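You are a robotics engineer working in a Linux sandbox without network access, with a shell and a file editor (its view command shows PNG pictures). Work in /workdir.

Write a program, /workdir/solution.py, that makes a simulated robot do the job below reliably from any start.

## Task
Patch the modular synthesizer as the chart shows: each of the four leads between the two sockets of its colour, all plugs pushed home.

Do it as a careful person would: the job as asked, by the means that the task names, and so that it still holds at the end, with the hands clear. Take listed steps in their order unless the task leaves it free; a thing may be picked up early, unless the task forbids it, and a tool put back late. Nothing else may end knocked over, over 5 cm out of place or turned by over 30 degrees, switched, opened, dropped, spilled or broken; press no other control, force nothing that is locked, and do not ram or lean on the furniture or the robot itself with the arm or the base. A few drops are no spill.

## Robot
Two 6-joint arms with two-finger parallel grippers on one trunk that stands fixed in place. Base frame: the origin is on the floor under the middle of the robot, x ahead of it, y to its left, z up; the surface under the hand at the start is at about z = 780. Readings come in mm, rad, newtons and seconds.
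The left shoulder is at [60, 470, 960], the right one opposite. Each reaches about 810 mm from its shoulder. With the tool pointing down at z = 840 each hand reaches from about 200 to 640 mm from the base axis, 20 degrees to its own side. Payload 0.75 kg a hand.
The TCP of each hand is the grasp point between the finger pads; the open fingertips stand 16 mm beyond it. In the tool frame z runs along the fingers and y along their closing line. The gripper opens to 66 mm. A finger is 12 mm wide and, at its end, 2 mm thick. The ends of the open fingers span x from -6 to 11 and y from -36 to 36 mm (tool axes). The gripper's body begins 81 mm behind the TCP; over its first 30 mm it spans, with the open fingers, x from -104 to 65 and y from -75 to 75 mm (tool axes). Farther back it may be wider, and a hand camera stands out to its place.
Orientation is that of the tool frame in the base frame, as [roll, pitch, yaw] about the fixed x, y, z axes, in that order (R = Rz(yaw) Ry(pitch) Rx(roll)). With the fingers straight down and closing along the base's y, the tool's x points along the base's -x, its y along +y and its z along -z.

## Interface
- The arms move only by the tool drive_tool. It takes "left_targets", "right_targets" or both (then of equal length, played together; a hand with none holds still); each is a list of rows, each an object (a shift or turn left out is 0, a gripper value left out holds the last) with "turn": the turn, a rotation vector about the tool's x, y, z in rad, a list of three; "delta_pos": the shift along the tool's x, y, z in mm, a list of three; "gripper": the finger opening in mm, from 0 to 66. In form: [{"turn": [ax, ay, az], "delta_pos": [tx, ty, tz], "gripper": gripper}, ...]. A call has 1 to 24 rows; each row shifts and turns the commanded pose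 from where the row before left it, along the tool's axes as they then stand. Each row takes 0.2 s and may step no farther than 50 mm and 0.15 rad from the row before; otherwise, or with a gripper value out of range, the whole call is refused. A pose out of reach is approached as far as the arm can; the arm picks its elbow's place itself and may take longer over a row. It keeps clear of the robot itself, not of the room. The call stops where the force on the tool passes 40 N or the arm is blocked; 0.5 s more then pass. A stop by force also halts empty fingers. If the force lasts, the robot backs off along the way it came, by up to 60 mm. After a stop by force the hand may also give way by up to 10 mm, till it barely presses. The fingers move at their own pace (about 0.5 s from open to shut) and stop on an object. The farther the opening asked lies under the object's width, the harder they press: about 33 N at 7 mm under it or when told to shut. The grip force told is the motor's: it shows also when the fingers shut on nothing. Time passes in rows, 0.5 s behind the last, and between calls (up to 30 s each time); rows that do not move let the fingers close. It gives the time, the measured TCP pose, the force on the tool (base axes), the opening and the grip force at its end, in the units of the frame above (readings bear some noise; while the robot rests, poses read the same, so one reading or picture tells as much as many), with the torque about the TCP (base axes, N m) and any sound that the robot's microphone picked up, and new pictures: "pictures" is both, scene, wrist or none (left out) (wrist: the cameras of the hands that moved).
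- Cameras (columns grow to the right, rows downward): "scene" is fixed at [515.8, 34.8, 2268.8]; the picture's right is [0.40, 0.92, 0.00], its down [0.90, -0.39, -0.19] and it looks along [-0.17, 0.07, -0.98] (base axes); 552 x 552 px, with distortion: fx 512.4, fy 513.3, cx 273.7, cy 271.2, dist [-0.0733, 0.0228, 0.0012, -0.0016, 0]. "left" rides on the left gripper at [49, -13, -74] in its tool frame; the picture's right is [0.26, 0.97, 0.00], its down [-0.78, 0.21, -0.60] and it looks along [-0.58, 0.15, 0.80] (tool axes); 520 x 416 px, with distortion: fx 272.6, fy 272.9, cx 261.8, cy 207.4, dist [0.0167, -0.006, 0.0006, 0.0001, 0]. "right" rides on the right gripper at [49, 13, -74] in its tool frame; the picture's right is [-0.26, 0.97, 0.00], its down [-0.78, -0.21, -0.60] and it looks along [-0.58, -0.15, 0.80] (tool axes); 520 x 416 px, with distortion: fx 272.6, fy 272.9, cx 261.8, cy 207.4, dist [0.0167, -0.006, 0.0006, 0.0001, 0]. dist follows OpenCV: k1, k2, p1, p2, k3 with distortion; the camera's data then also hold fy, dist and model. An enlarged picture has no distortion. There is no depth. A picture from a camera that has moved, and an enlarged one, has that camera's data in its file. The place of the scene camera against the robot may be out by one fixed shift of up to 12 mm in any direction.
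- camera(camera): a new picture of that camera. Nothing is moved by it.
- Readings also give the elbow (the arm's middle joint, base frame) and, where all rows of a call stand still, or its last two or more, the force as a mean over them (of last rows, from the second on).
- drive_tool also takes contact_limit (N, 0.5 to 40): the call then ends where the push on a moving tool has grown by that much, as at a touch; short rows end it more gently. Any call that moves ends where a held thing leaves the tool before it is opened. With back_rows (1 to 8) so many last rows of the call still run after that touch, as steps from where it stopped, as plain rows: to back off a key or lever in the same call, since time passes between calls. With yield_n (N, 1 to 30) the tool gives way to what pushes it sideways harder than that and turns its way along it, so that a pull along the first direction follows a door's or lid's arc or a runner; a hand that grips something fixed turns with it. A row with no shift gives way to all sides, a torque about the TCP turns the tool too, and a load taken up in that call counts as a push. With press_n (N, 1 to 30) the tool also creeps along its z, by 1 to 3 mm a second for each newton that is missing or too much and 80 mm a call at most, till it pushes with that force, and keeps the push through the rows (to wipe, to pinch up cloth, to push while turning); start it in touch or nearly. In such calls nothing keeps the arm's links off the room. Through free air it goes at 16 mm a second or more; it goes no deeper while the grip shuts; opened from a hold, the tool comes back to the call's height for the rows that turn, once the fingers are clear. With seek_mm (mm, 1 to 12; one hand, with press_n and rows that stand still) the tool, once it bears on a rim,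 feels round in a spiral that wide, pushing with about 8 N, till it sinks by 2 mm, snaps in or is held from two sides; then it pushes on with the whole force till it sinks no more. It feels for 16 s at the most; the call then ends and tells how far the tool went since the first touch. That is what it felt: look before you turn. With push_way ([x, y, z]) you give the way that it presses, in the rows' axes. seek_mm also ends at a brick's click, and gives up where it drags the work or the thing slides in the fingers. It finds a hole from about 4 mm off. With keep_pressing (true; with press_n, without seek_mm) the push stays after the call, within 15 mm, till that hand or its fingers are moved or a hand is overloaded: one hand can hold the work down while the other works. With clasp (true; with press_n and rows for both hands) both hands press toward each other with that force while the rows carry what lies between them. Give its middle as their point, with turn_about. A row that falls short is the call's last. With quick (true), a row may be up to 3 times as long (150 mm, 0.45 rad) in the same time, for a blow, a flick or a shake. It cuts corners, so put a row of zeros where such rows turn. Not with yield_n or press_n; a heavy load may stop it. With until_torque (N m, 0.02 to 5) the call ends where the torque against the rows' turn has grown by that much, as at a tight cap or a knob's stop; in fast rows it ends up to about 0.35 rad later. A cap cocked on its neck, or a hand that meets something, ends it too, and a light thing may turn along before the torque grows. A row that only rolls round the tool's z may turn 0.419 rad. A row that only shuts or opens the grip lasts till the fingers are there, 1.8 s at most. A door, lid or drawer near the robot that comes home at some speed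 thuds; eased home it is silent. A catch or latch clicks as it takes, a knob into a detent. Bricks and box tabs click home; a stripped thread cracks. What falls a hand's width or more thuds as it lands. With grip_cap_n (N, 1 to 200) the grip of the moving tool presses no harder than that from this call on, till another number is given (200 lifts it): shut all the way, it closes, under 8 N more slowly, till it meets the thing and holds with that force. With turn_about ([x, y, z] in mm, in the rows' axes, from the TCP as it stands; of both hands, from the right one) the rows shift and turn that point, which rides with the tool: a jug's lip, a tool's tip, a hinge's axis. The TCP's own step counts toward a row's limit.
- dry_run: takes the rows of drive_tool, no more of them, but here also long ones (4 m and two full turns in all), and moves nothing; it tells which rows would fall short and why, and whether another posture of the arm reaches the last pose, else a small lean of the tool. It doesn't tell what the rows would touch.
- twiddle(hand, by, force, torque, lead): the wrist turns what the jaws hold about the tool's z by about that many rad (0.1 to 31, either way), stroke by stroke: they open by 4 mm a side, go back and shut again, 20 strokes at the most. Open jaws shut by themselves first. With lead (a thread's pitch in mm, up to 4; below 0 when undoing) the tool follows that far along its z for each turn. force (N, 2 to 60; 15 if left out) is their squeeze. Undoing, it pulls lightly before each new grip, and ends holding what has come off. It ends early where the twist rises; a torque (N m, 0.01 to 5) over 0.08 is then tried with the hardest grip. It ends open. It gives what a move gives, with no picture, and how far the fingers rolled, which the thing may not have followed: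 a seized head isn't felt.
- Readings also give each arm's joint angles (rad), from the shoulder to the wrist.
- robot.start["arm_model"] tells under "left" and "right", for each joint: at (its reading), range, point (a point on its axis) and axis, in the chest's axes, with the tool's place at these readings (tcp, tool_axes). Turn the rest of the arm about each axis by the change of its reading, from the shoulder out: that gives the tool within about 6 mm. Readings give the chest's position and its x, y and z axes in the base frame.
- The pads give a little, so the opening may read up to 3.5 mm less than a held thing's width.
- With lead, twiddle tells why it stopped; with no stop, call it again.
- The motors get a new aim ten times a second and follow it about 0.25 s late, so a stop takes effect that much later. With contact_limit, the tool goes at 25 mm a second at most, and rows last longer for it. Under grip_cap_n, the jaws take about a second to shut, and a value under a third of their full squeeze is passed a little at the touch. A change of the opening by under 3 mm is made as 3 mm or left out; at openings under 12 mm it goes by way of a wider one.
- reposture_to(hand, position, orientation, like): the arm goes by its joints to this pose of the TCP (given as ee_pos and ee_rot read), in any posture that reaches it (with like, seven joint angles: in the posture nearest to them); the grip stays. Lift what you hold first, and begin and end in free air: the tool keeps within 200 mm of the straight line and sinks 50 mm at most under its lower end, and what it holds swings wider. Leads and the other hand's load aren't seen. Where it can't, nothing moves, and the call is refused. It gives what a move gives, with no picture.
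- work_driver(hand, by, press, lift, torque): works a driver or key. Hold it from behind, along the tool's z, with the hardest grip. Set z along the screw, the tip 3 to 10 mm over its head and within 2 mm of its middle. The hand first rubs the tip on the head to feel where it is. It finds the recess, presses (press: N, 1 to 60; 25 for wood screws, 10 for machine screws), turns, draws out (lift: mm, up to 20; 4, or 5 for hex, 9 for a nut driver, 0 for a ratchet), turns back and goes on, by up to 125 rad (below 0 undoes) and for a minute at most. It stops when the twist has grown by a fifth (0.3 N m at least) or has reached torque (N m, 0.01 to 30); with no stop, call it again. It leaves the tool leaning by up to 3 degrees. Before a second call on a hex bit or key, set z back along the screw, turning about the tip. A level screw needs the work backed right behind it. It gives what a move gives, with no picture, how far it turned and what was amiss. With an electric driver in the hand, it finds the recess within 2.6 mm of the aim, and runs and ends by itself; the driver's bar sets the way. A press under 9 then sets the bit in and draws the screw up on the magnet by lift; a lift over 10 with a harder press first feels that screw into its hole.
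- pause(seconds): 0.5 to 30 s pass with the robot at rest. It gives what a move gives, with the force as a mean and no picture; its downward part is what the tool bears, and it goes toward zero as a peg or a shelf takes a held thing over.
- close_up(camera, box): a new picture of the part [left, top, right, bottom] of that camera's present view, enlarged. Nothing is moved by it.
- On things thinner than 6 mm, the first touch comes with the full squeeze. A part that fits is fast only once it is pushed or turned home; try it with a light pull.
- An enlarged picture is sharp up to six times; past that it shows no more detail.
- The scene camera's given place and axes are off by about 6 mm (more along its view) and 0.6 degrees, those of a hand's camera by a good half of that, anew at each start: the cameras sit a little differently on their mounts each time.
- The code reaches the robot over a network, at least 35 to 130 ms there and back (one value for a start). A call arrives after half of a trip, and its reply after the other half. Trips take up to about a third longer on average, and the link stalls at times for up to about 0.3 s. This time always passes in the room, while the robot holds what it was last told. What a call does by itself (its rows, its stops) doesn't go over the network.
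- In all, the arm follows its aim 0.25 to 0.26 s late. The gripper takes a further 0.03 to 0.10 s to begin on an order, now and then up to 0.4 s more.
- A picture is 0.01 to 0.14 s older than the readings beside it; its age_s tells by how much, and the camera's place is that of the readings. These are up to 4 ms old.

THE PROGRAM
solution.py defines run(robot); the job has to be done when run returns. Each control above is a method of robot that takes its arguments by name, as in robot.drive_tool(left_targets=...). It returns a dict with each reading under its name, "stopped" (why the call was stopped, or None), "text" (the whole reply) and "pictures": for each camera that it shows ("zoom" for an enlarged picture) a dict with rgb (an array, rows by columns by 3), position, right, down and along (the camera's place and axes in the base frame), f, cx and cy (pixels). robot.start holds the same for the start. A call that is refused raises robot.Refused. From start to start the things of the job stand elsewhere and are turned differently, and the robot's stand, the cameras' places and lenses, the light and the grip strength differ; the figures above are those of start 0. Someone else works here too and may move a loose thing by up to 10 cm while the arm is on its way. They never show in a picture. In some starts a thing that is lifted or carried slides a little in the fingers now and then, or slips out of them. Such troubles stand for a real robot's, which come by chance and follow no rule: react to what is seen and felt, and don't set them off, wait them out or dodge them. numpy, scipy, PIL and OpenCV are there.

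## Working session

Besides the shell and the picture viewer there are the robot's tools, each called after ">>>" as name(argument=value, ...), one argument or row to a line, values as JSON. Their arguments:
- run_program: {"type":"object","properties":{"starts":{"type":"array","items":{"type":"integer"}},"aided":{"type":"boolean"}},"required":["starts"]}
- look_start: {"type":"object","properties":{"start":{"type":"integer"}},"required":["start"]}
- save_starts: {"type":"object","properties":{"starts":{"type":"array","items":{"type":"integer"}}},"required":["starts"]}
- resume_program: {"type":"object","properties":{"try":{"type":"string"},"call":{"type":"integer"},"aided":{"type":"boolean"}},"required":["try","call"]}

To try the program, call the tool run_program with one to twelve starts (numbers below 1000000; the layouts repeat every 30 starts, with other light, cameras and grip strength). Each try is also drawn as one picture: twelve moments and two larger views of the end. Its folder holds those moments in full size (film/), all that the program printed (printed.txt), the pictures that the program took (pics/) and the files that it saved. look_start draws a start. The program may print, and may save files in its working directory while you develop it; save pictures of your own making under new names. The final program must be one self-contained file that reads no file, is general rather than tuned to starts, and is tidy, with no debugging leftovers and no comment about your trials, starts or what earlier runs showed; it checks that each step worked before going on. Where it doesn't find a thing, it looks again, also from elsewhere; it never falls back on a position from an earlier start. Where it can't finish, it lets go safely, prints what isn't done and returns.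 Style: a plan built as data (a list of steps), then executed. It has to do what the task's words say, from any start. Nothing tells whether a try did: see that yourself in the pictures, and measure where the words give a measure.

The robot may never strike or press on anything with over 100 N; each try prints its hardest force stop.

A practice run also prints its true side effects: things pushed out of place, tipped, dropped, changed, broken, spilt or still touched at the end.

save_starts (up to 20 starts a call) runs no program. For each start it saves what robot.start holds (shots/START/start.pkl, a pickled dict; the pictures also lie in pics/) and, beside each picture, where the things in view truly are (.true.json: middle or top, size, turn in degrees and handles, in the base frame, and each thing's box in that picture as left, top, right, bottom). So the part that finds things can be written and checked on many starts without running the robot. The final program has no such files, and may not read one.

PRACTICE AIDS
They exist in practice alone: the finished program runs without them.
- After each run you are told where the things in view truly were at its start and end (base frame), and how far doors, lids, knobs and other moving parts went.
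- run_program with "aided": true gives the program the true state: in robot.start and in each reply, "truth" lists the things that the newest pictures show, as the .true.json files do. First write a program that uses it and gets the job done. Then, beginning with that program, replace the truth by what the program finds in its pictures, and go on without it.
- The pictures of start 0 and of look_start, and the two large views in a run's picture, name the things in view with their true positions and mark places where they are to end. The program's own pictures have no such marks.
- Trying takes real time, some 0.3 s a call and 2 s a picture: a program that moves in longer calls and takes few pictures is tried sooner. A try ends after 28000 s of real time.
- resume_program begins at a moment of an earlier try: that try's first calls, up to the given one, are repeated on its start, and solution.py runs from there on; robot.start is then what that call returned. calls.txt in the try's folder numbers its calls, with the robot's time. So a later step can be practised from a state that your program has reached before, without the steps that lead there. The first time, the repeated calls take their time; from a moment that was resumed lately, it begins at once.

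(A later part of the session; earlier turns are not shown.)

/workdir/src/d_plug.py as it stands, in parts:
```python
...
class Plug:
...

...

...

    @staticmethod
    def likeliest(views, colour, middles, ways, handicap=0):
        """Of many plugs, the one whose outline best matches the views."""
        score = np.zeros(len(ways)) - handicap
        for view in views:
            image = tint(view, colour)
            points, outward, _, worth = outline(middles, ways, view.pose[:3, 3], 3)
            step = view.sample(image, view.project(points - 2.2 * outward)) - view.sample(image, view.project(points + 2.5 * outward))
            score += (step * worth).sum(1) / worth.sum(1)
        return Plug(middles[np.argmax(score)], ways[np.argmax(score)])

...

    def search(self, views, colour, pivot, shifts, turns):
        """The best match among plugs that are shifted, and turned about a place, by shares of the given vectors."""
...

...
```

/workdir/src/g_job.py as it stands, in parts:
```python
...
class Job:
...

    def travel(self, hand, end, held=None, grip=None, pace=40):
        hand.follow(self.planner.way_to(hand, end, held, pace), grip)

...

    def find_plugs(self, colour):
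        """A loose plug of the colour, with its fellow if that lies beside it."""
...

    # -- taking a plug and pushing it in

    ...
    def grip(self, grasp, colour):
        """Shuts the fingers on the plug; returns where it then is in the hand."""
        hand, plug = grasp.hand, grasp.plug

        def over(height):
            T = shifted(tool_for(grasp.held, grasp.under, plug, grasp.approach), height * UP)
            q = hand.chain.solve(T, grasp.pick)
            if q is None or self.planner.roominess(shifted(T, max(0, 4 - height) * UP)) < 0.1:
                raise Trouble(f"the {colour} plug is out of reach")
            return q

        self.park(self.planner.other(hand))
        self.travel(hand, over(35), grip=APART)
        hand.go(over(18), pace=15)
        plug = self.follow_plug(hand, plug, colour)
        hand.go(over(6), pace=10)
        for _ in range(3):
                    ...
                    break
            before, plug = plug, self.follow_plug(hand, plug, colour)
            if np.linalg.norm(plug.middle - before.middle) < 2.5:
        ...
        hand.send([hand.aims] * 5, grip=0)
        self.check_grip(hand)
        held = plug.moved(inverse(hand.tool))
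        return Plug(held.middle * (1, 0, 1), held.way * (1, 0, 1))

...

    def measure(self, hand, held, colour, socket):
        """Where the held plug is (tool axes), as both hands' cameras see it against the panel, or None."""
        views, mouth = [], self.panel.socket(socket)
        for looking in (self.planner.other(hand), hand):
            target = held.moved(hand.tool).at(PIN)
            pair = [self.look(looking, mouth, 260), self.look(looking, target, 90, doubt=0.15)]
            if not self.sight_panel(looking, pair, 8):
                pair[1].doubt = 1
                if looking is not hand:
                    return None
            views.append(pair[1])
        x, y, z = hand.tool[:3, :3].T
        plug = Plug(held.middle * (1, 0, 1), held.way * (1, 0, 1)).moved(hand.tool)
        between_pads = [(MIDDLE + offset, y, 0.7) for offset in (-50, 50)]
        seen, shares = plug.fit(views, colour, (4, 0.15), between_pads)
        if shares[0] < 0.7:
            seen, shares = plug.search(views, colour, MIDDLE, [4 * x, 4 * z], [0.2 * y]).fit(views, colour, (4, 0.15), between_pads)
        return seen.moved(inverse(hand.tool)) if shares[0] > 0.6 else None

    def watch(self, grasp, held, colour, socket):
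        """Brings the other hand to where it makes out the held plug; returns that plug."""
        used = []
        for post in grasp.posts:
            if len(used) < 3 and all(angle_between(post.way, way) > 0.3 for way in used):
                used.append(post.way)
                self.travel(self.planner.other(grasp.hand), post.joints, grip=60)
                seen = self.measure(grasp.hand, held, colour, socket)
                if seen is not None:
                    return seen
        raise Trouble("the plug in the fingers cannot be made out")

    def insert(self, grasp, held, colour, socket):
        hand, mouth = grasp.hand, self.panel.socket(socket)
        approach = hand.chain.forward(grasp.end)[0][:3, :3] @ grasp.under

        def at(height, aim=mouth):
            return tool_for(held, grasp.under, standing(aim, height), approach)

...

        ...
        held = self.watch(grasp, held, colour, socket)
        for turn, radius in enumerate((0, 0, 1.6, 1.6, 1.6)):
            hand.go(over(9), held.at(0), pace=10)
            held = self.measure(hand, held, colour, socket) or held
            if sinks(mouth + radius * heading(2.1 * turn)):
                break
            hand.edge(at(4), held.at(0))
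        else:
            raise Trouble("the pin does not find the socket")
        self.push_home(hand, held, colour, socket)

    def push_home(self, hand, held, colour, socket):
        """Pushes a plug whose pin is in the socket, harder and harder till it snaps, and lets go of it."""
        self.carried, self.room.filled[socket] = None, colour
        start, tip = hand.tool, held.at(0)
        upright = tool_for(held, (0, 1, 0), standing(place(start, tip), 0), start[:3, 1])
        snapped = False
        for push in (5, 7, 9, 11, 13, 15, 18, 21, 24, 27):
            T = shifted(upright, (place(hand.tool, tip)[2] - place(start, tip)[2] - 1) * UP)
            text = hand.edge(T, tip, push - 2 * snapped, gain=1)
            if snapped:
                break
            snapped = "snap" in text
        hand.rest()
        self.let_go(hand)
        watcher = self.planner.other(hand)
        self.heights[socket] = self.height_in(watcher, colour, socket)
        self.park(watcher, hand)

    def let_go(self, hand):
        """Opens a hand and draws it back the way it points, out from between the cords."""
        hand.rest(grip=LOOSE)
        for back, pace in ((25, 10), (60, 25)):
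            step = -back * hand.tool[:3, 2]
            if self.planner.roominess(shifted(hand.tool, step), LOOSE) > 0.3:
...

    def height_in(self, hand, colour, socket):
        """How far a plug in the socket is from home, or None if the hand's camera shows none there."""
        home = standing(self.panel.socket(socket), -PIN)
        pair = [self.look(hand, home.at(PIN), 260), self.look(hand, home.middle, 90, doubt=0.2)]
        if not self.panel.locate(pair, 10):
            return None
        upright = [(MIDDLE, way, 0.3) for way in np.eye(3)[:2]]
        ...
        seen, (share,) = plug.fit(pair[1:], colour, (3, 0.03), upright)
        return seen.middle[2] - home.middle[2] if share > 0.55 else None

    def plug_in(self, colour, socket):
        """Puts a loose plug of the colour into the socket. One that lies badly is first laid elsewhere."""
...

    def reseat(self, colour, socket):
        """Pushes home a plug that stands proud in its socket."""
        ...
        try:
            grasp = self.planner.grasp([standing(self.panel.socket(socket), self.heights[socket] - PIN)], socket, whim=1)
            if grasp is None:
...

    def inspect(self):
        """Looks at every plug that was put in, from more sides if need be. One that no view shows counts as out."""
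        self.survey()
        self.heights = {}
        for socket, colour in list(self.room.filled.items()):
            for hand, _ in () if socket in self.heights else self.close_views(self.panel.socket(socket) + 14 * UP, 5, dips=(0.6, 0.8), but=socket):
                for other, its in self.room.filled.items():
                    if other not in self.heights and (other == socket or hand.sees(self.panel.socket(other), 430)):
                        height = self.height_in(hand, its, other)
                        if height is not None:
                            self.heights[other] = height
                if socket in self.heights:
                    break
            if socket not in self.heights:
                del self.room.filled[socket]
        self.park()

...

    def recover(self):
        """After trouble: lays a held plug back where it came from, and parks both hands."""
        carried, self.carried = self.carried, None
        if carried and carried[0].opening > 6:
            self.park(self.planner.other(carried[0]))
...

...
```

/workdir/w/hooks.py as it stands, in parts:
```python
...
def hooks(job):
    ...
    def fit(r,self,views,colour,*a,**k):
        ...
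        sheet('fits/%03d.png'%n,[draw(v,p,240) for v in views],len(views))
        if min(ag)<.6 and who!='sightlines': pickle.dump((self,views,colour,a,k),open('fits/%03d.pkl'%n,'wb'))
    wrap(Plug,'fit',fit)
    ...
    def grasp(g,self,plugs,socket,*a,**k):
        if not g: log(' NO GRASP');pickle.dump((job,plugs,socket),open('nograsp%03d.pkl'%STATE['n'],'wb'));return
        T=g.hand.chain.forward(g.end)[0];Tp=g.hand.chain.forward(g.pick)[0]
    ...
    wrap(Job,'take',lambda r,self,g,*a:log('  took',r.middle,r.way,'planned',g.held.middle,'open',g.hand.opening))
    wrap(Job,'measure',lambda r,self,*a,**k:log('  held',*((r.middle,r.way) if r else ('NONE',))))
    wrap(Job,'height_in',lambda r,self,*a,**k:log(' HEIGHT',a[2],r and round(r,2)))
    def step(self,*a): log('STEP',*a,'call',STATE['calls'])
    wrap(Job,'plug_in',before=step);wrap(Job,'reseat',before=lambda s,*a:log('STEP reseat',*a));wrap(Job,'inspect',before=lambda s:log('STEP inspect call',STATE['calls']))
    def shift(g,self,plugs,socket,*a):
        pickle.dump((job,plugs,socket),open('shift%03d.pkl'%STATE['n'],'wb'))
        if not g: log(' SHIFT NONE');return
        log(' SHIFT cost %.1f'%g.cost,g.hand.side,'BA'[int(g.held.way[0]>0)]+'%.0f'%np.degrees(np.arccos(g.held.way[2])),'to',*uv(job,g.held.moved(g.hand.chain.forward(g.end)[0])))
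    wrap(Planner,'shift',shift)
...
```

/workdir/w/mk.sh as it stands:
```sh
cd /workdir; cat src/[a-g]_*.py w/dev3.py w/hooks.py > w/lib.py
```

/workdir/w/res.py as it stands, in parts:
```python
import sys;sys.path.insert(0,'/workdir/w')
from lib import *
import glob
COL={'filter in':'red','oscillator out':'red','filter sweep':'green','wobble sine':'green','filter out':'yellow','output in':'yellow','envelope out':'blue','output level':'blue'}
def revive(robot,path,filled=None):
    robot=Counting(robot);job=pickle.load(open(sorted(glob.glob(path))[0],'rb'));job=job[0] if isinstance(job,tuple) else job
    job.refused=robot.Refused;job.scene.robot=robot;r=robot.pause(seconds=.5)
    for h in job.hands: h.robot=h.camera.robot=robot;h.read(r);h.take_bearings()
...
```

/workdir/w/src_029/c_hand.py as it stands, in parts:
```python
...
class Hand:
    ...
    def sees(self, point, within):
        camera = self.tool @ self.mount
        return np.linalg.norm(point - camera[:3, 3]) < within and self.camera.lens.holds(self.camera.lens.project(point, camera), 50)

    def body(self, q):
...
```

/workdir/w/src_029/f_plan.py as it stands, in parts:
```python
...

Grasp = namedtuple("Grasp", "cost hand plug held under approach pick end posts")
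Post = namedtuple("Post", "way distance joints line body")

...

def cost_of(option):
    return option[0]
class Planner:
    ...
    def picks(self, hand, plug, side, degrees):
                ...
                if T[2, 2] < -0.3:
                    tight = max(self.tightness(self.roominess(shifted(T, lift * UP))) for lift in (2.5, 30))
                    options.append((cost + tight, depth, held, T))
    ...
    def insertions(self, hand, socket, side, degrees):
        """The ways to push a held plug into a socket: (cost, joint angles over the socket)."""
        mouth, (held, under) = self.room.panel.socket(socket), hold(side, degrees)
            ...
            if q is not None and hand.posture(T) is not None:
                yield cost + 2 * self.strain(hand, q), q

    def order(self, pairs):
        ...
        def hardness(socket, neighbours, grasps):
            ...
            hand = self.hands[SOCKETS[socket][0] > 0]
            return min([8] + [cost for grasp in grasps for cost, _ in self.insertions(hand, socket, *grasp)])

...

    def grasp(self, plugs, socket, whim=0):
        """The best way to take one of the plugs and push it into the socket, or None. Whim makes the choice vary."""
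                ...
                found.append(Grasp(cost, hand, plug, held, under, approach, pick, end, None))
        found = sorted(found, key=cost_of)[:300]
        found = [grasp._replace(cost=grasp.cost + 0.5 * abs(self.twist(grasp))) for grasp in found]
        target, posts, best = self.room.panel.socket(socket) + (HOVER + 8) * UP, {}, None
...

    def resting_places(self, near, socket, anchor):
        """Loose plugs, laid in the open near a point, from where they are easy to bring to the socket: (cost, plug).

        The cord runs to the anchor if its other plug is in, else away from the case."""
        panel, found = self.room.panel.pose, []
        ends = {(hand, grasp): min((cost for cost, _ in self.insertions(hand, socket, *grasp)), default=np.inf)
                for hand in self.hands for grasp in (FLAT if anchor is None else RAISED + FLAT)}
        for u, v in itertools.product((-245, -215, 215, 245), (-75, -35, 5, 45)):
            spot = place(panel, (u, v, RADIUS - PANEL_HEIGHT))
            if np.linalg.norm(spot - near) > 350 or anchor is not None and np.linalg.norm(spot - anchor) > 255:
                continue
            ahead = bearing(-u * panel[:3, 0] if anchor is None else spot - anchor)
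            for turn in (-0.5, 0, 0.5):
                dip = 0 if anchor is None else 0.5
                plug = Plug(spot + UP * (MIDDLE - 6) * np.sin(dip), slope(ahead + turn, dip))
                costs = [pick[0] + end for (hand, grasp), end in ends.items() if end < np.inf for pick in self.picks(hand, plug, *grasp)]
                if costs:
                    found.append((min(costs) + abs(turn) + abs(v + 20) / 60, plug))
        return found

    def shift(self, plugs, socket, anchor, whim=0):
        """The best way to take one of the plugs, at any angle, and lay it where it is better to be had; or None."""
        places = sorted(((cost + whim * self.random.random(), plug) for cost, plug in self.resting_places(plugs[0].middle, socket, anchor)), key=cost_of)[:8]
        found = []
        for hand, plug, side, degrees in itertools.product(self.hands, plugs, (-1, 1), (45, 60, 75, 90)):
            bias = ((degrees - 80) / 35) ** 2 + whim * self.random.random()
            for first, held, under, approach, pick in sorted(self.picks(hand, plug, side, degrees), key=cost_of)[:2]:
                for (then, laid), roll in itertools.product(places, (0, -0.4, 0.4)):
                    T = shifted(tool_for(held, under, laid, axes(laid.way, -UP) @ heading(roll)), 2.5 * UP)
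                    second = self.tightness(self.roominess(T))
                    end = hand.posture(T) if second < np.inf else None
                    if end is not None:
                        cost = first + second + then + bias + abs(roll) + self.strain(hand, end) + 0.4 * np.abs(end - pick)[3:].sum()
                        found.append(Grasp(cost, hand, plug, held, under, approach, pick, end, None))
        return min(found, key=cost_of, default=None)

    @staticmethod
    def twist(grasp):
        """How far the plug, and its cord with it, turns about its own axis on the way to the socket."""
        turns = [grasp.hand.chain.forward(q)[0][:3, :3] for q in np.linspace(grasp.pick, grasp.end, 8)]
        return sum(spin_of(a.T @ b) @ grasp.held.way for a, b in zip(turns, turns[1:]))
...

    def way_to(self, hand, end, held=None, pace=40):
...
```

```bash
cd /workdir; python - <<'E'
p='src/f_plan.py';s=open(p).read()
s=s.replace('''Grasp = namedtuple("Grasp", "cost hand plug held under approach pick end posts")
''','''Grasp = namedtuple("Grasp", "cost hand plug held under approach pick end posts handle", defaults=(None, None))
# A place at which to take a lead: its plug, or a piece of cord so far behind the plug that is treated as one.
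Handle = namedtuple("Handle", "plug behind fellow cords", defaults=(0, None, None))
''')
s=s.replace('''def cost_of(option):''','''def rising(T):
    """The way up in which the fingers leave what lies between them untouched."""
    return unit(UP - 0.95 * T[2, 1] * T[:3, 1])


def cost_of(option):''')
s=s.replace('self.roominess(shifted(T, lift * UP))) for lift in (2.5, 30))','self.roominess(shifted(T, lift * rising(T)))) for lift in (2.5, 30))')
s=s.replace('''(cost, joint angles over the socket)."""''','''(cost, approach, joint angles over the socket)."""''')
s=s.replace('yield cost + 2 * self.strain(hand, q), q','yield cost + 2 * self.strain(hand, q), heading(azimuth), q')
s=s.replace('[cost for grasp in grasps for cost, _ in self.insertions(hand, socket, *grasp)]','[cost for grasp in grasps for cost, *_ in self.insertions(hand, socket, *grasp)]')
a=s.index('    def grasp(self');b=s.index('        found = sorted(found, key=cost_of)[:300]')
s=s[:a]+'''    def landing(self, plug, fellow, turn):
        """A cost for where a lead's other plug will come to lie, when this one is given a turn and put in first.

        The cord springs toward the side on which it lay. It should leave that plug off the end of the case."""
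        panel = self.room.panel.pose
        u, v, _ = place(inverse(panel), plug.middle)
        toward = -panel[:3, 1] if fellow is None else fellow.middle - plug.middle
        rearward = toward @ panel[:3, 1]
        wanted = panel[:3, :3] @ (np.sign(u), 0.85 * np.sign(rearward), 0)
        cost = min(4, (angle_between(turn @ axes(plug.way, toward)[:, 0], wanted) / 1.1) ** 2)
        return cost + (rearward > 0) * (2 + np.clip(v + rearward, 0, 45) / 15)

    def grasp(self, plugs, socket, first, whim=0):
        """The best way to take one of the plugs and push it into the socket, or None. Whim makes the choice vary."""
        found = []
        for hand, side, degrees in itertools.product(self.hands, (-1, 1), (30, 38, 45, 52, 60, 70)):
            picks = [(plug, *pick) for plug in plugs for pick in sorted(self.picks(hand, plug, side, degrees), key=cost_of)[:5]]
            ends = self.insertions(hand, socket, side, degrees) if picks else []
            ends = [(cost + whim * self.random.random(), *rest) for cost, *rest in ends]
            bias = ((degrees - 46) / 16) ** 2 + whim * self.random.random()
            for (plug, taking, held, under, approach, pick), (putting, way, end) in itertools.product(picks, ends):
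                cost = taking + putting + bias + 0.2 * np.abs(end - pick)[3:].sum() + (side < 0) * (0.3 + 2 * abs(plug.way[2]))
                if first:
                    cost += self.landing(plug, fellow_of(plug, plugs), axes(-UP, way) @ axes(plug.way, approach).T)
                found.append(Grasp(cost, hand, plug, held, under, approach, pick, end))
'''+s[b:]
s=s.replace('grasp.cost + 0.5 * abs(self.twist(grasp))','grasp.cost + 0.3 * abs(self.twist(grasp))')
s=s.replace('''def cost_of(option):''','''def fellow_of(plug, plugs):
    return next((other for other in plugs if other is not plug), None)


def cost_of(option):''')
a=s.index('    def resting_places(');b=s.index('    @staticmethod\n    def twist')
s=s[:a]+'''    def resting_places(self, near, socket, anchor):
        """Places in the open from where a plug is easy to bring to the socket: (cost, its tip, its azimuth).

        The cord runs to the anchor if its other plug is in, else away from the case."""
        panel, found = self.room.panel.pose, []
        ends = {(hand, grasp): min((cost for cost, *_ in self.insertions(hand, socket, *grasp)), default=np.inf)
                for hand in self.hands for grasp in (FLAT if anchor is None else RAISED + FLAT)}
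        for u, v in itertools.product((-250, -220, 220, 250), (-80, -40, 0, 40)):
            spot = place(panel, (u, v, RADIUS - PANEL_HEIGHT))
            if np.linalg.norm(spot - near) > 420 or anchor is not None and np.linalg.norm(spot - anchor) > 250:
                continue
            ahead = bearing(-u * panel[:3, 0] if anchor is None else spot - anchor)
            for turn in (-0.5, 0, 0.5):
                tip = spot + MIDDLE * heading(ahead + turn)
                plug = lying(tip, ahead + turn, 0 if anchor is None else 0.5)
                costs = [pick[0] + end for (hand, grasp), end in ends.items() if end < np.inf for pick in self.picks(hand, plug, *grasp)]
                if costs:
                    found.append((min(costs) + abs(turn) + abs(v + 20) / 60, tip, ahead + turn))
        return found

    @staticmethod
    def snag(T, cords):
        """A cost for the cords that the open hand would pinch or shove."""
        local = place(inverse(T), cords)
        x, y, z = local.T
        low, high, _ = finger_size(FINGER_END - z)
        if ((abs(z + 20) < 40) & (x > low - 4) & (x < high + 4) & (abs(y) < APART / 2 + 2)).any():
            return np.inf
        return min(3, 0.3 * (cKDTree(hand_shape(APART)).query(local)[0] < 11).sum())

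    def lay_downs(self, handle, places, anchor):
        """The places to which a handle may be brought, as (cost, the handle there)."""
        rear, found = self.room.panel.pose[:3, 1], []
        for cost, tip, azimuth in places:
            if handle.fellow is not None:
                # The two plugs of a lead stay on their own sides, and the rear one is moved if it can be.
                side = np.sign((handle.plug.middle - handle.fellow.middle) @ rear)
                step = lying(tip, azimuth, 0).middle - handle.fellow.middle
                if side * step @ rear < 30 or np.linalg.norm(step) > 200:
                    continue
                cost += 2 * (side < 0)
            for dip in (0,) if anchor is None else (0.3, 0.55, 0.8):
                plug = lying(tip, azimuth, dip)
                laid = Plug(plug.at(MIDDLE + handle.behind), plug.way)
                slack = np.inf if anchor is None else CORD - handle.behind - np.linalg.norm(laid.middle - anchor)
                if slack > 20 and (not handle.behind or self.room.clearance(laid.at((0, MIDDLE, LENGTH))).min() > 12 * dip):
                    found.append((cost + dip, laid))
        return sorted(found, key=cost_of)[:10]

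    def shift(self, handles, places, anchor, whim=0):
        """The best way to take a lead by one of the handles, at any angle, and lay its plug in one of the places; or None."""
        picks = []
        for handle, hand, side, degrees in itertools.product(handles, self.hands, (-1, 1), (45, 60, 75, 90)):
            bias = ((degrees - 80) / 35) ** 2 + (handle.behind / 75) ** 2 + whim * self.random.random()
            options = []
            for cost, held, under, approach, pick in self.picks(hand, handle.plug, side, degrees):
                if handle.behind:
                    cost += self.snag(tool_for(held, under, handle.plug, approach), handle.cords)
                options.append(Grasp(cost + bias, hand, handle.plug, held, under, approach, pick, None, handle=handle))
            picks += sorted(options, key=cost_of)[:2]
        best = None
        for grasp in sorted(picks, key=cost_of):
            for (then, laid), roll in itertools.product(self.lay_downs(grasp.handle, places, anchor), (0, -0.5, 0.5)):
                cost = grasp.cost + then + abs(roll)
                if cost < (np.inf if best is None else best.cost):
                    T = shifted(tool_for(grasp.held, grasp.under, laid, axes(laid.way, -UP) @ heading(roll)), 2.5 * UP)
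                    cost += self.tightness(self.roominess(T))
                    end = grasp.hand.posture(T) if cost < np.inf else None
                    if end is not None:
                        cost += self.strain(grasp.hand, end) + 0.4 * np.abs(end - grasp.pick)[3:].sum()
                        best = grasp._replace(cost=cost, end=end) if best is None or cost < best.cost else best
        return best

'''+s[b:]
s=s.replace('''def rising(T):''','''def lying(tip, azimuth, dip):
    """A plug with its tip on the desk."""
    return Plug(tip - 4 * np.sin(dip) * UP - MIDDLE * slope(azimuth, dip), slope(azimuth, dip))


def rising(T):''')
s=s.replace('def way_to(self, hand, end, held=None, pace=40):','def way_to(self, hand, end, held=None, pace=40, heights=None):')
s=s.replace('for height in (210, 270) if held is None else (0, 90, 120, 150, 190, 240):','for height in heights or ((210, 270) if held is None else (0, 90, 120, 150, 190, 240)):')
open(p,'w').write(s)

p='src/c_hand.py';s=open(p).read()
s=s.replace('''        camera = self.tool @ self.mount
        return np.linalg.norm(point - camera[:3, 3]) < within and self.camera.lens.holds(self.camera.lens.project(point, camera), 50)
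''','''        """Whether a point is near enough and in the half of the camera's picture that the fingers leave free."""
        camera, lens = self.tool @ self.mount, self.camera.lens
        pixel = lens.project(point, camera)
        return np.linalg.norm(point - camera[:3, 3]) < within and lens.holds(pixel, 35) and pixel[1] < lens.centre[1]
''')
open(p,'w').write(s)

p='src/g_job.py';s=open(p).read()
s=s.replace('''    def travel(self, hand, end, held=None, grip=None, pace=40):
        hand.follow(self.planner.way_to(hand, end, held, pace), grip)''','''    def travel(self, hand, end, held=None, grip=None, pace=40, heights=None):
        hand.follow(self.planner.way_to(hand, end, held, pace, heights), grip)''')
a=s.index('    def find_plugs(');b=s.index('    # -- taking a plug')
s=s[:a]+'''    def is_seated(self, plug):
        return any(np.linalg.norm((plug.middle - self.panel.socket(socket)) * (1, 1, 0.25)) < 10 and plug.way[2] < -0.9
                   for socket in self.room.filled)

    def find_plugs(self, colour, count, thorough):
        """Up to so many loose plugs of the colour that lie together."""
        tried = []
        for overview, spot in itertools.islice(self.overviews(colour), None if thorough else 2):
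            lines = self.sightlines(overview, colour, spot)
            for line in lines[:3]:
                if any(np.linalg.norm(line - old, axis=1).min() < 12 for old in tried):
                    continue
                near = [line] + [other for other in lines if 0 < np.linalg.norm(other[0] - line[0]) < 150][:count - 1]
                tried += [other[0] for other in near]
                views, plugs = [overview], []
                width = 170 + np.linalg.norm(near[-1][0] - line[0])
                for _, view in self.close_views((line[0] + near[-1][0]) / 2 + 10 * UP, 4, width):
                    views.append(view)
                    fits = [Plug.find(views, colour, other) for other in near] if len(views) > 2 else []
                    plugs = [plug for plug, shares in fits if sum(share > 0.6 for share in shares) >= 3 and not self.is_seated(plug)]
                    if len(plugs) == len(near) or fits and max(max(shares[1:]) for _, shares in fits) < 0.45:
                        break
                if plugs:
                    return plugs[:1] if np.linalg.norm(plugs[-1].middle - plugs[0].middle) < 9 else plugs
        return []

    def trace_cords(self, colour, plug):
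        """The cord of a plug, and the points of the other leads' cords that start from sockets."""
        self.park()
        target = plug.middle + 20 * UP
        views = [self.scene.look(target, 560)] + [view for _, view in self.close_views(target, 4, 560, distances=(400, 330, 270))]
        if len(views) < 3:
            raise Trouble(f"the {colour} cord cannot be seen from enough sides")
        others = [trace(views, its, standing(self.panel.socket(socket), -PIN), self.room.solid)
                  for its, socket in {its: socket for socket, its in self.room.filled.items() if its != colour}.items()]
        return trace(views, colour, plug, self.room.solid), np.vstack([np.empty((0, 3)), *others])

    @staticmethod
    def cord_handles(cord, others, anchored):
        """Handles on a traced cord, near its loose plug: at its far end if the trace began at an anchored plug."""
        along = np.arange(len(cord)) * CORD_STEP
        behind = LENGTH - MIDDLE + (CORD - along if anchored else along)
        return [Handle(Plug(cord[k], (cord[k + 2] - cord[k - 2]) * (1 if anchored else -1)), behind[k], None,
                       np.vstack([others, cord[abs(along - along[k]) > 45]]))
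                for k in range(2, len(cord) - 3, 3) if 40 < behind[k] < 175]

'''+s[b:]
s=s.replace('''            T = shifted(tool_for(grasp.held, grasp.under, plug, grasp.approach), height * UP)
            q = hand.chain.solve(T, grasp.pick)
            if q is None or self.planner.roominess(shifted(T, max(0, 4 - height) * UP)) < 0.1:
                raise Trouble(f"the {colour} plug is out of reach")
            return q

        self.park(self.planner.other(hand))
        self.travel(hand, over(35), grip=APART)
        hand.go(over(18), pace=15)
        plug = self.follow_plug(hand, plug, colour)
''','''            T = tool_for(grasp.held, grasp.under, plug, grasp.approach)
            q = hand.chain.solve(shifted(T, height * rising(T)), grasp.pick)
            if q is None or self.planner.roominess(shifted(T, max(4, height) * rising(T))) < 0.1:
                raise Trouble(f"the {colour} plug is out of reach")
            return q

        def followed():
            return plug if by_cord else self.follow_plug(hand, plug, colour)

        self.park(self.planner.other(hand))
        self.travel(hand, over(35), grip=APART)
        hand.go(over(18), pace=15)
        plug = followed()
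''')
s=s.replace('''        hand, plug = grasp.hand, grasp.plug

        def over(height):''','''        hand, plug = grasp.hand, grasp.plug
        by_cord = grasp.handle is not None and grasp.handle.behind > 0

        def over(height):''')
s=s.replace('before, plug = plug, self.follow_plug(hand, plug, colour)','before, plug = plug, followed()')
a=s.index('        self.check_grip(hand)\n        held = plug.moved(inverse');b=s.index('    @staticmethod\n    def check_grip')
s=s[:a]+'''        if not by_cord:
            self.check_grip(hand)
        held = plug.moved(inverse(hand.tool))
        return Plug(held.middle * (1, 0, 1), held.way * (1, 0, 1))

    def take(self, grasp, colour):
        """Picks the lead up; returns where its plug, or the piece of cord, then is in the hand."""
        hand, held = grasp.hand, self.grip(grasp, colour)
        self.carried = (hand, held, shifted(hand.tool, 2 * UP), hand.joints)
        hand.move_by(35 * rising(hand.tool), pace=15)
        if hand.opening < 0.7:
            raise Trouble(f"the {colour} lead is not in the fingers")
        return held

    def lay_down(self, hand, held, T, near, heights=None):
        """Brings the tool to a pose, in a posture near the given one, and lets go. What it holds comes down trailing."""
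        trailing = 0 if heights is None else 25 * (T[:3, :3] @ held.way) * (1, 1, 0)
        above, down = (hand.chain.solve(shifted(T, step), near) for step in (30 * UP + trailing, 0))
        if above is None or down is None:
            raise Trouble("the place for the plug is out of reach")
        self.travel(hand, above, held, pace=25, heights=heights)
        hand.go(down, pace=10)
        hand.rest(grip=APART)
        self.carried = None
        hand.move_by(35 * rising(hand.tool), pace=15)

    def shift(self, colour, socket, plugs, anchor, whim):
        """Lays a loose plug where it is better to be had, taking it by its cord if need be; tells whether it could."""
        start = standing(anchor, -PIN) if anchor is not None else plugs[0]
        places = self.planner.resting_places(start.middle, socket, anchor)
        grasp = self.planner.shift([Handle(plug, 0, fellow_of(plug, plugs)) for plug in plugs], places, anchor, whim)
        if grasp is None or grasp.cost > 7 + whim:
            cord, others = self.trace_cords(colour, start)
            if np.linalg.norm(cord - standing(self.panel.socket(socket), -PIN).middle, axis=1).min() < 5:
                self.room.filled[socket] = colour
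                return True
            by_cord = self.planner.shift(self.cord_handles(cord, others, anchor is not None), places, anchor, whim)
            grasp = min(filter(None, (grasp, by_cord)), key=cost_of, default=None)
        if grasp is None:
            return False
        end, behind, heights = grasp.hand.chain.forward(grasp.end)[0], grasp.handle.behind, None
        if behind:
            # High enough for the hanging plug to clear the case, if the cord allows that.
            heights = [85 + 0.8 * behind]
            if anchor is not None:
                across = max(np.linalg.norm((point - anchor)[:2]) for point in (grasp.plug.middle, place(end, grasp.held.middle)))
                heights = [min(heights[0], start.at(LENGTH)[2] - DESK + np.sqrt(max(0, (CORD - behind - 10) ** 2 - (across + 20) ** 2)))]
        self.lay_down(grasp.hand, self.take(grasp, colour), end, grasp.end, heights)
        return True

'''+s[b:]
a=s.index('    def measure(');b=s.index('    def insert(')
s=s[:a]+'''    def measure(self, hand, held, colour, socket):
        """Where the held plug is (tool axes), as both hands' cameras see it against the panel, and how surely."""
        views, mouth = [], self.panel.socket(socket)
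        for looking in (self.planner.other(hand), hand):
            target = held.moved(hand.tool).at(PIN)
            pair = [self.look(looking, mouth, 260), self.look(looking, target, 90, doubt=0.15)]
            if not self.sight_panel(looking, pair, 8):
                pair[1].doubt = 1
            views.append(pair[1])
        x, y, z = hand.tool[:3, :3].T
        plug = Plug(held.middle * (1, 0, 1), held.way * (1, 0, 1)).moved(hand.tool)
        between_pads = [(MIDDLE + offset, y, 0.7) for offset in (-50, 50)]
        fits = [plug.fit(views, colour, (4, 0.15), between_pads)]
        if fits[0][1][0] < 0.7:
            fits.append(plug.search(views, colour, MIDDLE, [4 * x, 4 * z], [0.2 * y]).fit(views, colour, (4, 0.15), between_pads))
        seen, shares = max(fits, key=lambda fit: fit[1][0])
        return seen.moved(inverse(hand.tool)), shares[0] - 0.2 * (views[0].doubt == 1)

    def watch(self, grasp, held, colour, socket):
        """Brings the other hand to where it best makes out the held plug; returns that plug."""
        watcher, left, tried = self.planner.other(grasp.hand), list(grasp.posts), []
        while left and len(tried) < 4:
            post = next((post for post in left if all(angle_between(post.way, old.way) > 0.3 for *_, old in tried)), left[0])
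            left = [other for other in left if angle_between(post.way, other.way) > 0.1]
            self.travel(watcher, post.joints, grip=60)
            tried.append((*self.measure(grasp.hand, held, colour, socket), post))
            if tried[-1][1] > 0.6:
                break
        seen, share, best = max(tried, key=lambda sight: sight[1])
        if share < 0.38:
            raise Trouble("the plug in the fingers cannot be made out")
        if best is not post:
            self.travel(watcher, best.joints)
        return seen

'''+s[b:]
a=s.index('        for turn, radius in enumerate((0, 0, 1.6');b=s.index('    def let_go(')
s=s[:a]+'''        for turn, radius in enumerate((0, 0, 1.6, 1.6, 1.6)):
            hand.go(over(9), held.at(0), pace=10)
            seen, share = self.measure(hand, held, colour, socket)
            held = seen if share > 0.55 else held
            if sinks(mouth + radius * heading(2.1 * turn)) and self.push_home(hand, held, colour, socket):
                return
            hand.rest()
            for _ in range(3):
                if tip()[2] < 2:
                    hand.edge(at(tip()[2] + 6, mouth + tip() * (1, 1, 0)), held.at(0))
        raise Trouble("the pin does not find the socket")

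    def push_home(self, hand, held, colour, socket):
        """Pushes a plug harder and harder till it snaps, and lets go of it; tells whether it went in rather than jammed."""
        tip, mouth = held.at(0), self.panel.socket(socket)
        upright = tool_for(held, (0, 1, 0), standing(place(hand.tool, tip) * (1, 1, 0), 0), hand.tool[:3, 1])
        for push in (5, 7, 9, 11, 13, 15, 18, 21, 24, 27):
            text = hand.edge(shifted(upright, (place(hand.tool, tip)[2] - 1) * UP), tip, push, gain=1)
            depth = (mouth - place(hand.tool, tip))[2]
            if depth > 6.3:
                self.carried, self.room.filled[socket] = None, colour
            elif push >= 9 and self.carried:
                return False
            if "snap" in text or depth > PIN + 1.5:
                break
        hand.send([hand.aims] * 2)
        hand.rest()
        self.let_go(hand)
        self.park(self.planner.other(hand), hand)
        self.check_plugs([socket], 2 if "snap" in text else 5)
        return True

'''+s[b:]
a=s.index('    def plug_in(');b=s.index('    def reseat(')
s=s[:a]+'''    def check_plugs(self, sockets, sides):
        """Measures how far the plugs in the sockets are from home. A view in which something hides a plug's foot makes it
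        seem proud, so it is looked at from up to so many sides, and the least counts."""
        for socket in sockets:
            self.heights[socket] = np.inf
        for socket in sockets:
            views = self.close_views(self.panel.socket(socket) + 14 * UP, sides, dips=(0.65, 0.85), but=socket)
            while not self.is_home(socket) and (hand := next(views, [None])[0]):
                for other in sockets:
                    if not self.is_home(other) and hand.sees(self.panel.socket(other), 430):
                        self.heights[other] = min(self.heights[other], self.height_in(hand, self.room.filled[other], other))

    def plug_in(self, colour, socket):
        """Puts a loose plug of the colour into the socket. One that lies badly is first laid elsewhere."""
        whim = min(self.attempts[socket], 2)
        self.attempts[socket] += 1
        anchor = next((self.panel.socket(other) for other, its in self.room.filled.items() if its == colour), None)
        for bearable in (6 if whim < 2 else 0, 6, 9, np.inf):
            if socket in self.room.filled:
                return
            self.survey()
            plugs = self.find_plugs(colour, 2 if anchor is None else 1, thorough=anchor is None or whim == 2)
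            if not plugs and anchor is None:
                raise Trouble(f"no {colour} plug is to be seen")
            grasp = self.planner.grasp(plugs, socket, anchor is None, whim)
            cost = np.inf if grasp is None else grasp.cost - whim
            if cost <= bearable or not self.shift(colour, socket, plugs, anchor, whim):
                break
        if grasp is None:
            raise Trouble(f"the {colour} plug cannot be taken as it lies")
        self.insert(grasp, self.take(grasp, colour), colour, socket)

'''+s[b:]
s=s.replace("socket, whim=1)","socket, False, 1)")
a=s.index('    def inspect(');b=s.index('    def recover(')
s=s[:a]+'''    def inspect(self):
        """Looks at every plug that was put in. One that no view shows counts as out."""
        self.survey()
        self.check_plugs(list(self.room.filled), 6)
        self.room.filled = {socket: colour for socket, colour in self.room.filled.items() if self.heights[socket] < np.inf}
        self.park()

    def is_home(self, socket):
        return self.heights.get(socket, np.inf) < 1.2

    def plan(self):
        """The steps that are left."""
        return ([("reseat", colour, socket) for socket, colour in self.room.filled.items() if not self.is_home(socket)]
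                + [("plug_in", colour, socket) for colour, socket in self.planner.order(self.pairs)])

'''+s[b:]
s=s.replace('''or None if the hand's camera shows none there."""''','''or infinity if the hand's camera shows none there."""''')
s=s.replace('''        if not self.panel.locate(pair, 10):
            return None''','''        if not self.panel.locate(pair, 10):
            return np.inf''').replace('if share > 0.55 else None\n','if share > 0.55 else np.inf\n')
s=s.replace('if carried and carried[0].opening > 6:','if carried and carried[0].opening > 0.7:')
open(p,'w').write(s)

p='src/d_plug.py';s=open(p).read()
s=s.replace('''    def search(self, views, colour, pivot''','''    @staticmethod
    def find(views, colour, middles):
        """That guess, fitted, and the shares of its outline that agree."""
        fits = [Plug.guess(views, colour, middles).fit(views, colour)]
        plug, shares = fits[0]
        if 0.35 < np.median(shares) < 0.8:
            fits.append(plug.search(views, colour, MIDDLE, [*2 * np.eye(3), 5 * plug.way], 0.12 * np.eye(3)).fit(views, colour))
        return max(fits, key=lambda fit: sum(fit[1]))

    def search(self, views, colour, pivot''')
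open(p,'w').write(s)

p='w/hooks.py';s=open(p).read()
s=s.replace("lambda r,self,*a,**k:log('  held',*((r.middle,r.way) if r else ('NONE',)))","lambda r,self,*a,**k:log('  held',r[0].middle,r[0].way,'%.2f'%r[1])")
s=s.replace("r and round(r,2)","'%.1f'%r")
s=s.replace("""    def shift(g,self,plugs,socket,*a):
        pickle.dump((job,plugs,socket),open('shift%03d.pkl'%STATE['n'],'wb'))
""","""    def cords(r,self,*a): log(' CORD',(len(r[0])-1)*CORD_STEP,place(inverse(job.panel.pose),r[0][-1]).round())
    wrap(Job,'trace_cords',cords)
    def tr2(r,views,colour,*a):
        STATE['n']+=1;sheet('fits/%03d.png'%STATE['n'],[draw_cord(v,r,300) for v in views],len(views));log('  trace',STATE['n'],colour,len(r))
    wrap(sys.modules[__name__],'trace',tr2)
    def shift(g,self,handles,*a):
        if not g and handles: pickle.dump((job,handles,*a),open('shift%03d.pkl'%STATE['n'],'wb'))
""")
s=s.replace("log(' SHIFT cost %.1f'%g.cost,g.hand.side,","log(' SHIFT c%d b%d'%(g.cost,g.handle.behind),g.hand.side[0].upper(),")
s=s.replace("def step(self,*a): log('STEP',*a,'call',STATE['calls'])","def step(self,*a): log('STEP',*a,'call',STATE['calls']);pickle.dump(job,open('job%04d.pkl'%STATE['calls'],'wb'))")
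s=s.replace("if not g: log(' NO GRASP');pickle.dump((job,plugs,socket),open('nograsp%03d.pkl'%STATE['n'],'wb'));return","if not g: log(' NO GRASP');return")
s=s.replace("who!='sightlines'","who not in('sightlines','height_in')")
open(p,'w').write(s)
open('solution.py','w').write('''import sys;sys.path.insert(0,'/workdir/w')
from res import *
def run(robot):
    job=revive(robot,'/workdir/runs/029_start17/shift*.pkl',['filter sweep','wobble sine','filter in','filter out','output in','envelope out'])
    carry_out(job,[('plug_in','blue','output level'),('plug_in','red','oscillator out'),('inspect',)])
    carry_out(job,job.plan())
''')
E
sh w/mk.sh; cat > w/t14.py <<'E'
from res import *
job,out=pickle.load(open(sys.argv[1],'rb'));PL=job.planner
for (sock,c,views),tgt in zip(out,('oscillator out','output level')):
    a=job.panel.socket(sock);t=time.time()
    cord=trace(views,c,standing(a,-PIN),job.room.solid)
    others=np.vstack([trace(views,its,standing(job.panel.socket(s),-PIN),job.room.solid) for its,s in {its:s for s,its in job.room.filled.items() if its!=c}.items()])
    places=PL.resting_places(a,tgt,a);t1=time.time()
    g=PL.shift(job.cord_handles(cord,others,True),places,a)
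    print(c,'%.0f %.0fs'%(t1-t,time.time()-t1),len(places),g and (g.cost,g.hand.side,g.handle.behind,g.held.way,uv(job,g.plug),uv(job,g.held.moved(g.hand.chain.forward(g.end)[0])),g.pick,g.end))
E
cd /tmp; python /workdir/w/t14.py /workdir/runs/030_start17/cord.pkl; df -h /workdir | tail -1
```

```text
red 34 14s 36 (np.float64(6.307685001732306), 'right', np.float64(149.0), array([-0.71,  0.  ,  0.71]), (array([ 68.9, -76.9,  11.6]), array([-0.58,  0.58, -0.57])), (array([-88.2, -90.4,   8.8]), array([-0.89,  0.34, -0.3 ])), array([ 0.72,  0.65,  1.29,  0.15,  1.08, -0.06]), array([ 0.92,  0.86,  0.98,  0.19,  0.9 , -0.41]))
blue 18 14s 24 (np.float64(2.4694791495198523), 'right', np.float64(89.0), array([0.97, 0.  , 0.26]), (array([93.6, 67.2, 19.4]), array([ 0.66, -0.05, -0.75])), (array([148.1, -40. ,  16.5]), array([ 0.85,  0.  , -0.52])), array([ 0.47,  0.86,  0.99,  0.51,  0.95, -1.19]), array([ 0.52,  0.61,  1.36,  0.28,  1.1 , -1.21]))
/dev/vda        252G  4.1G   78G   6% /
```

```bash
cd /workdir; ls; ls src w; wc -l src/*.py; cat solution.py; cat w/res.py
```

```text
pics
runs
shots
solution.py
src
start0
w
src:
a_geom.py
b_panel.py
c_hand.py
d_plug.py
e_room.py
f_plan.py
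g_job.py

w:
__pycache__
a.png
b.png
ba.py
bench.py
col.py
dev1.py
dev2.py
dev3.py
dv.py
exp.py
full.py
hooks.py
kin.py
land.py
lay.py
lib.py
lib0.py
log.txt
m0.png
m1.png
mk.sh
mont.py
push.py
res.py
show.sh
src_027
src_028
src_029
stats.py
summ.py
t.png
t1.py
t10.py
t11.py
t12.py
t13.py
t14.py
t2.py
t3.py
t4.py
t5.py
t6.py
t7.py
t8.py
t9.py
  184 src/a_geom.py
  130 src/b_panel.py
  261 src/c_hand.py
  220 src/d_plug.py
  127 src/e_room.py
  305 src/f_plan.py
  520 src/g_job.py
 1747 total
import sys;sys.path.insert(0,'/workdir/w')
from res import *
def run(robot):
    job=revive(robot,'/workdir/runs/029_start17/shift*.pkl',['filter sweep','wobble sine','filter in','filter out','output in','envelope out'])
    carry_out(job,[('plug_in','blue','output level'),('plug_in','red','oscillator out'),('inspect',)])
    carry_out(job,job.plan())
import sys;sys.path.insert(0,'/workdir/w')
from lib import *
import glob
COL={'filter in':'red','oscillator out':'red','filter sweep':'green','wobble sine':'green','filter out':'yellow','output in':'yellow','envelope out':'blue','output level':'blue'}
def revive(robot,path,filled=None):
    robot=Counting(robot);job=pickle.load(open(sorted(glob.glob(path))[0],'rb'));job=job[0] if isinstance(job,tuple) else job
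    job.refused=robot.Refused;job.scene.robot=robot;r=robot.pause(seconds=.5)
    for h in job.hands: h.robot=h.camera.robot=robot;h.read(r);h.take_bearings()
    if filled is not None: job.room.filled={s:COL[s] for s in filled};job.heights={s:0 for s in filled}
    job.attempts=Counter();hooks(job);return job
```

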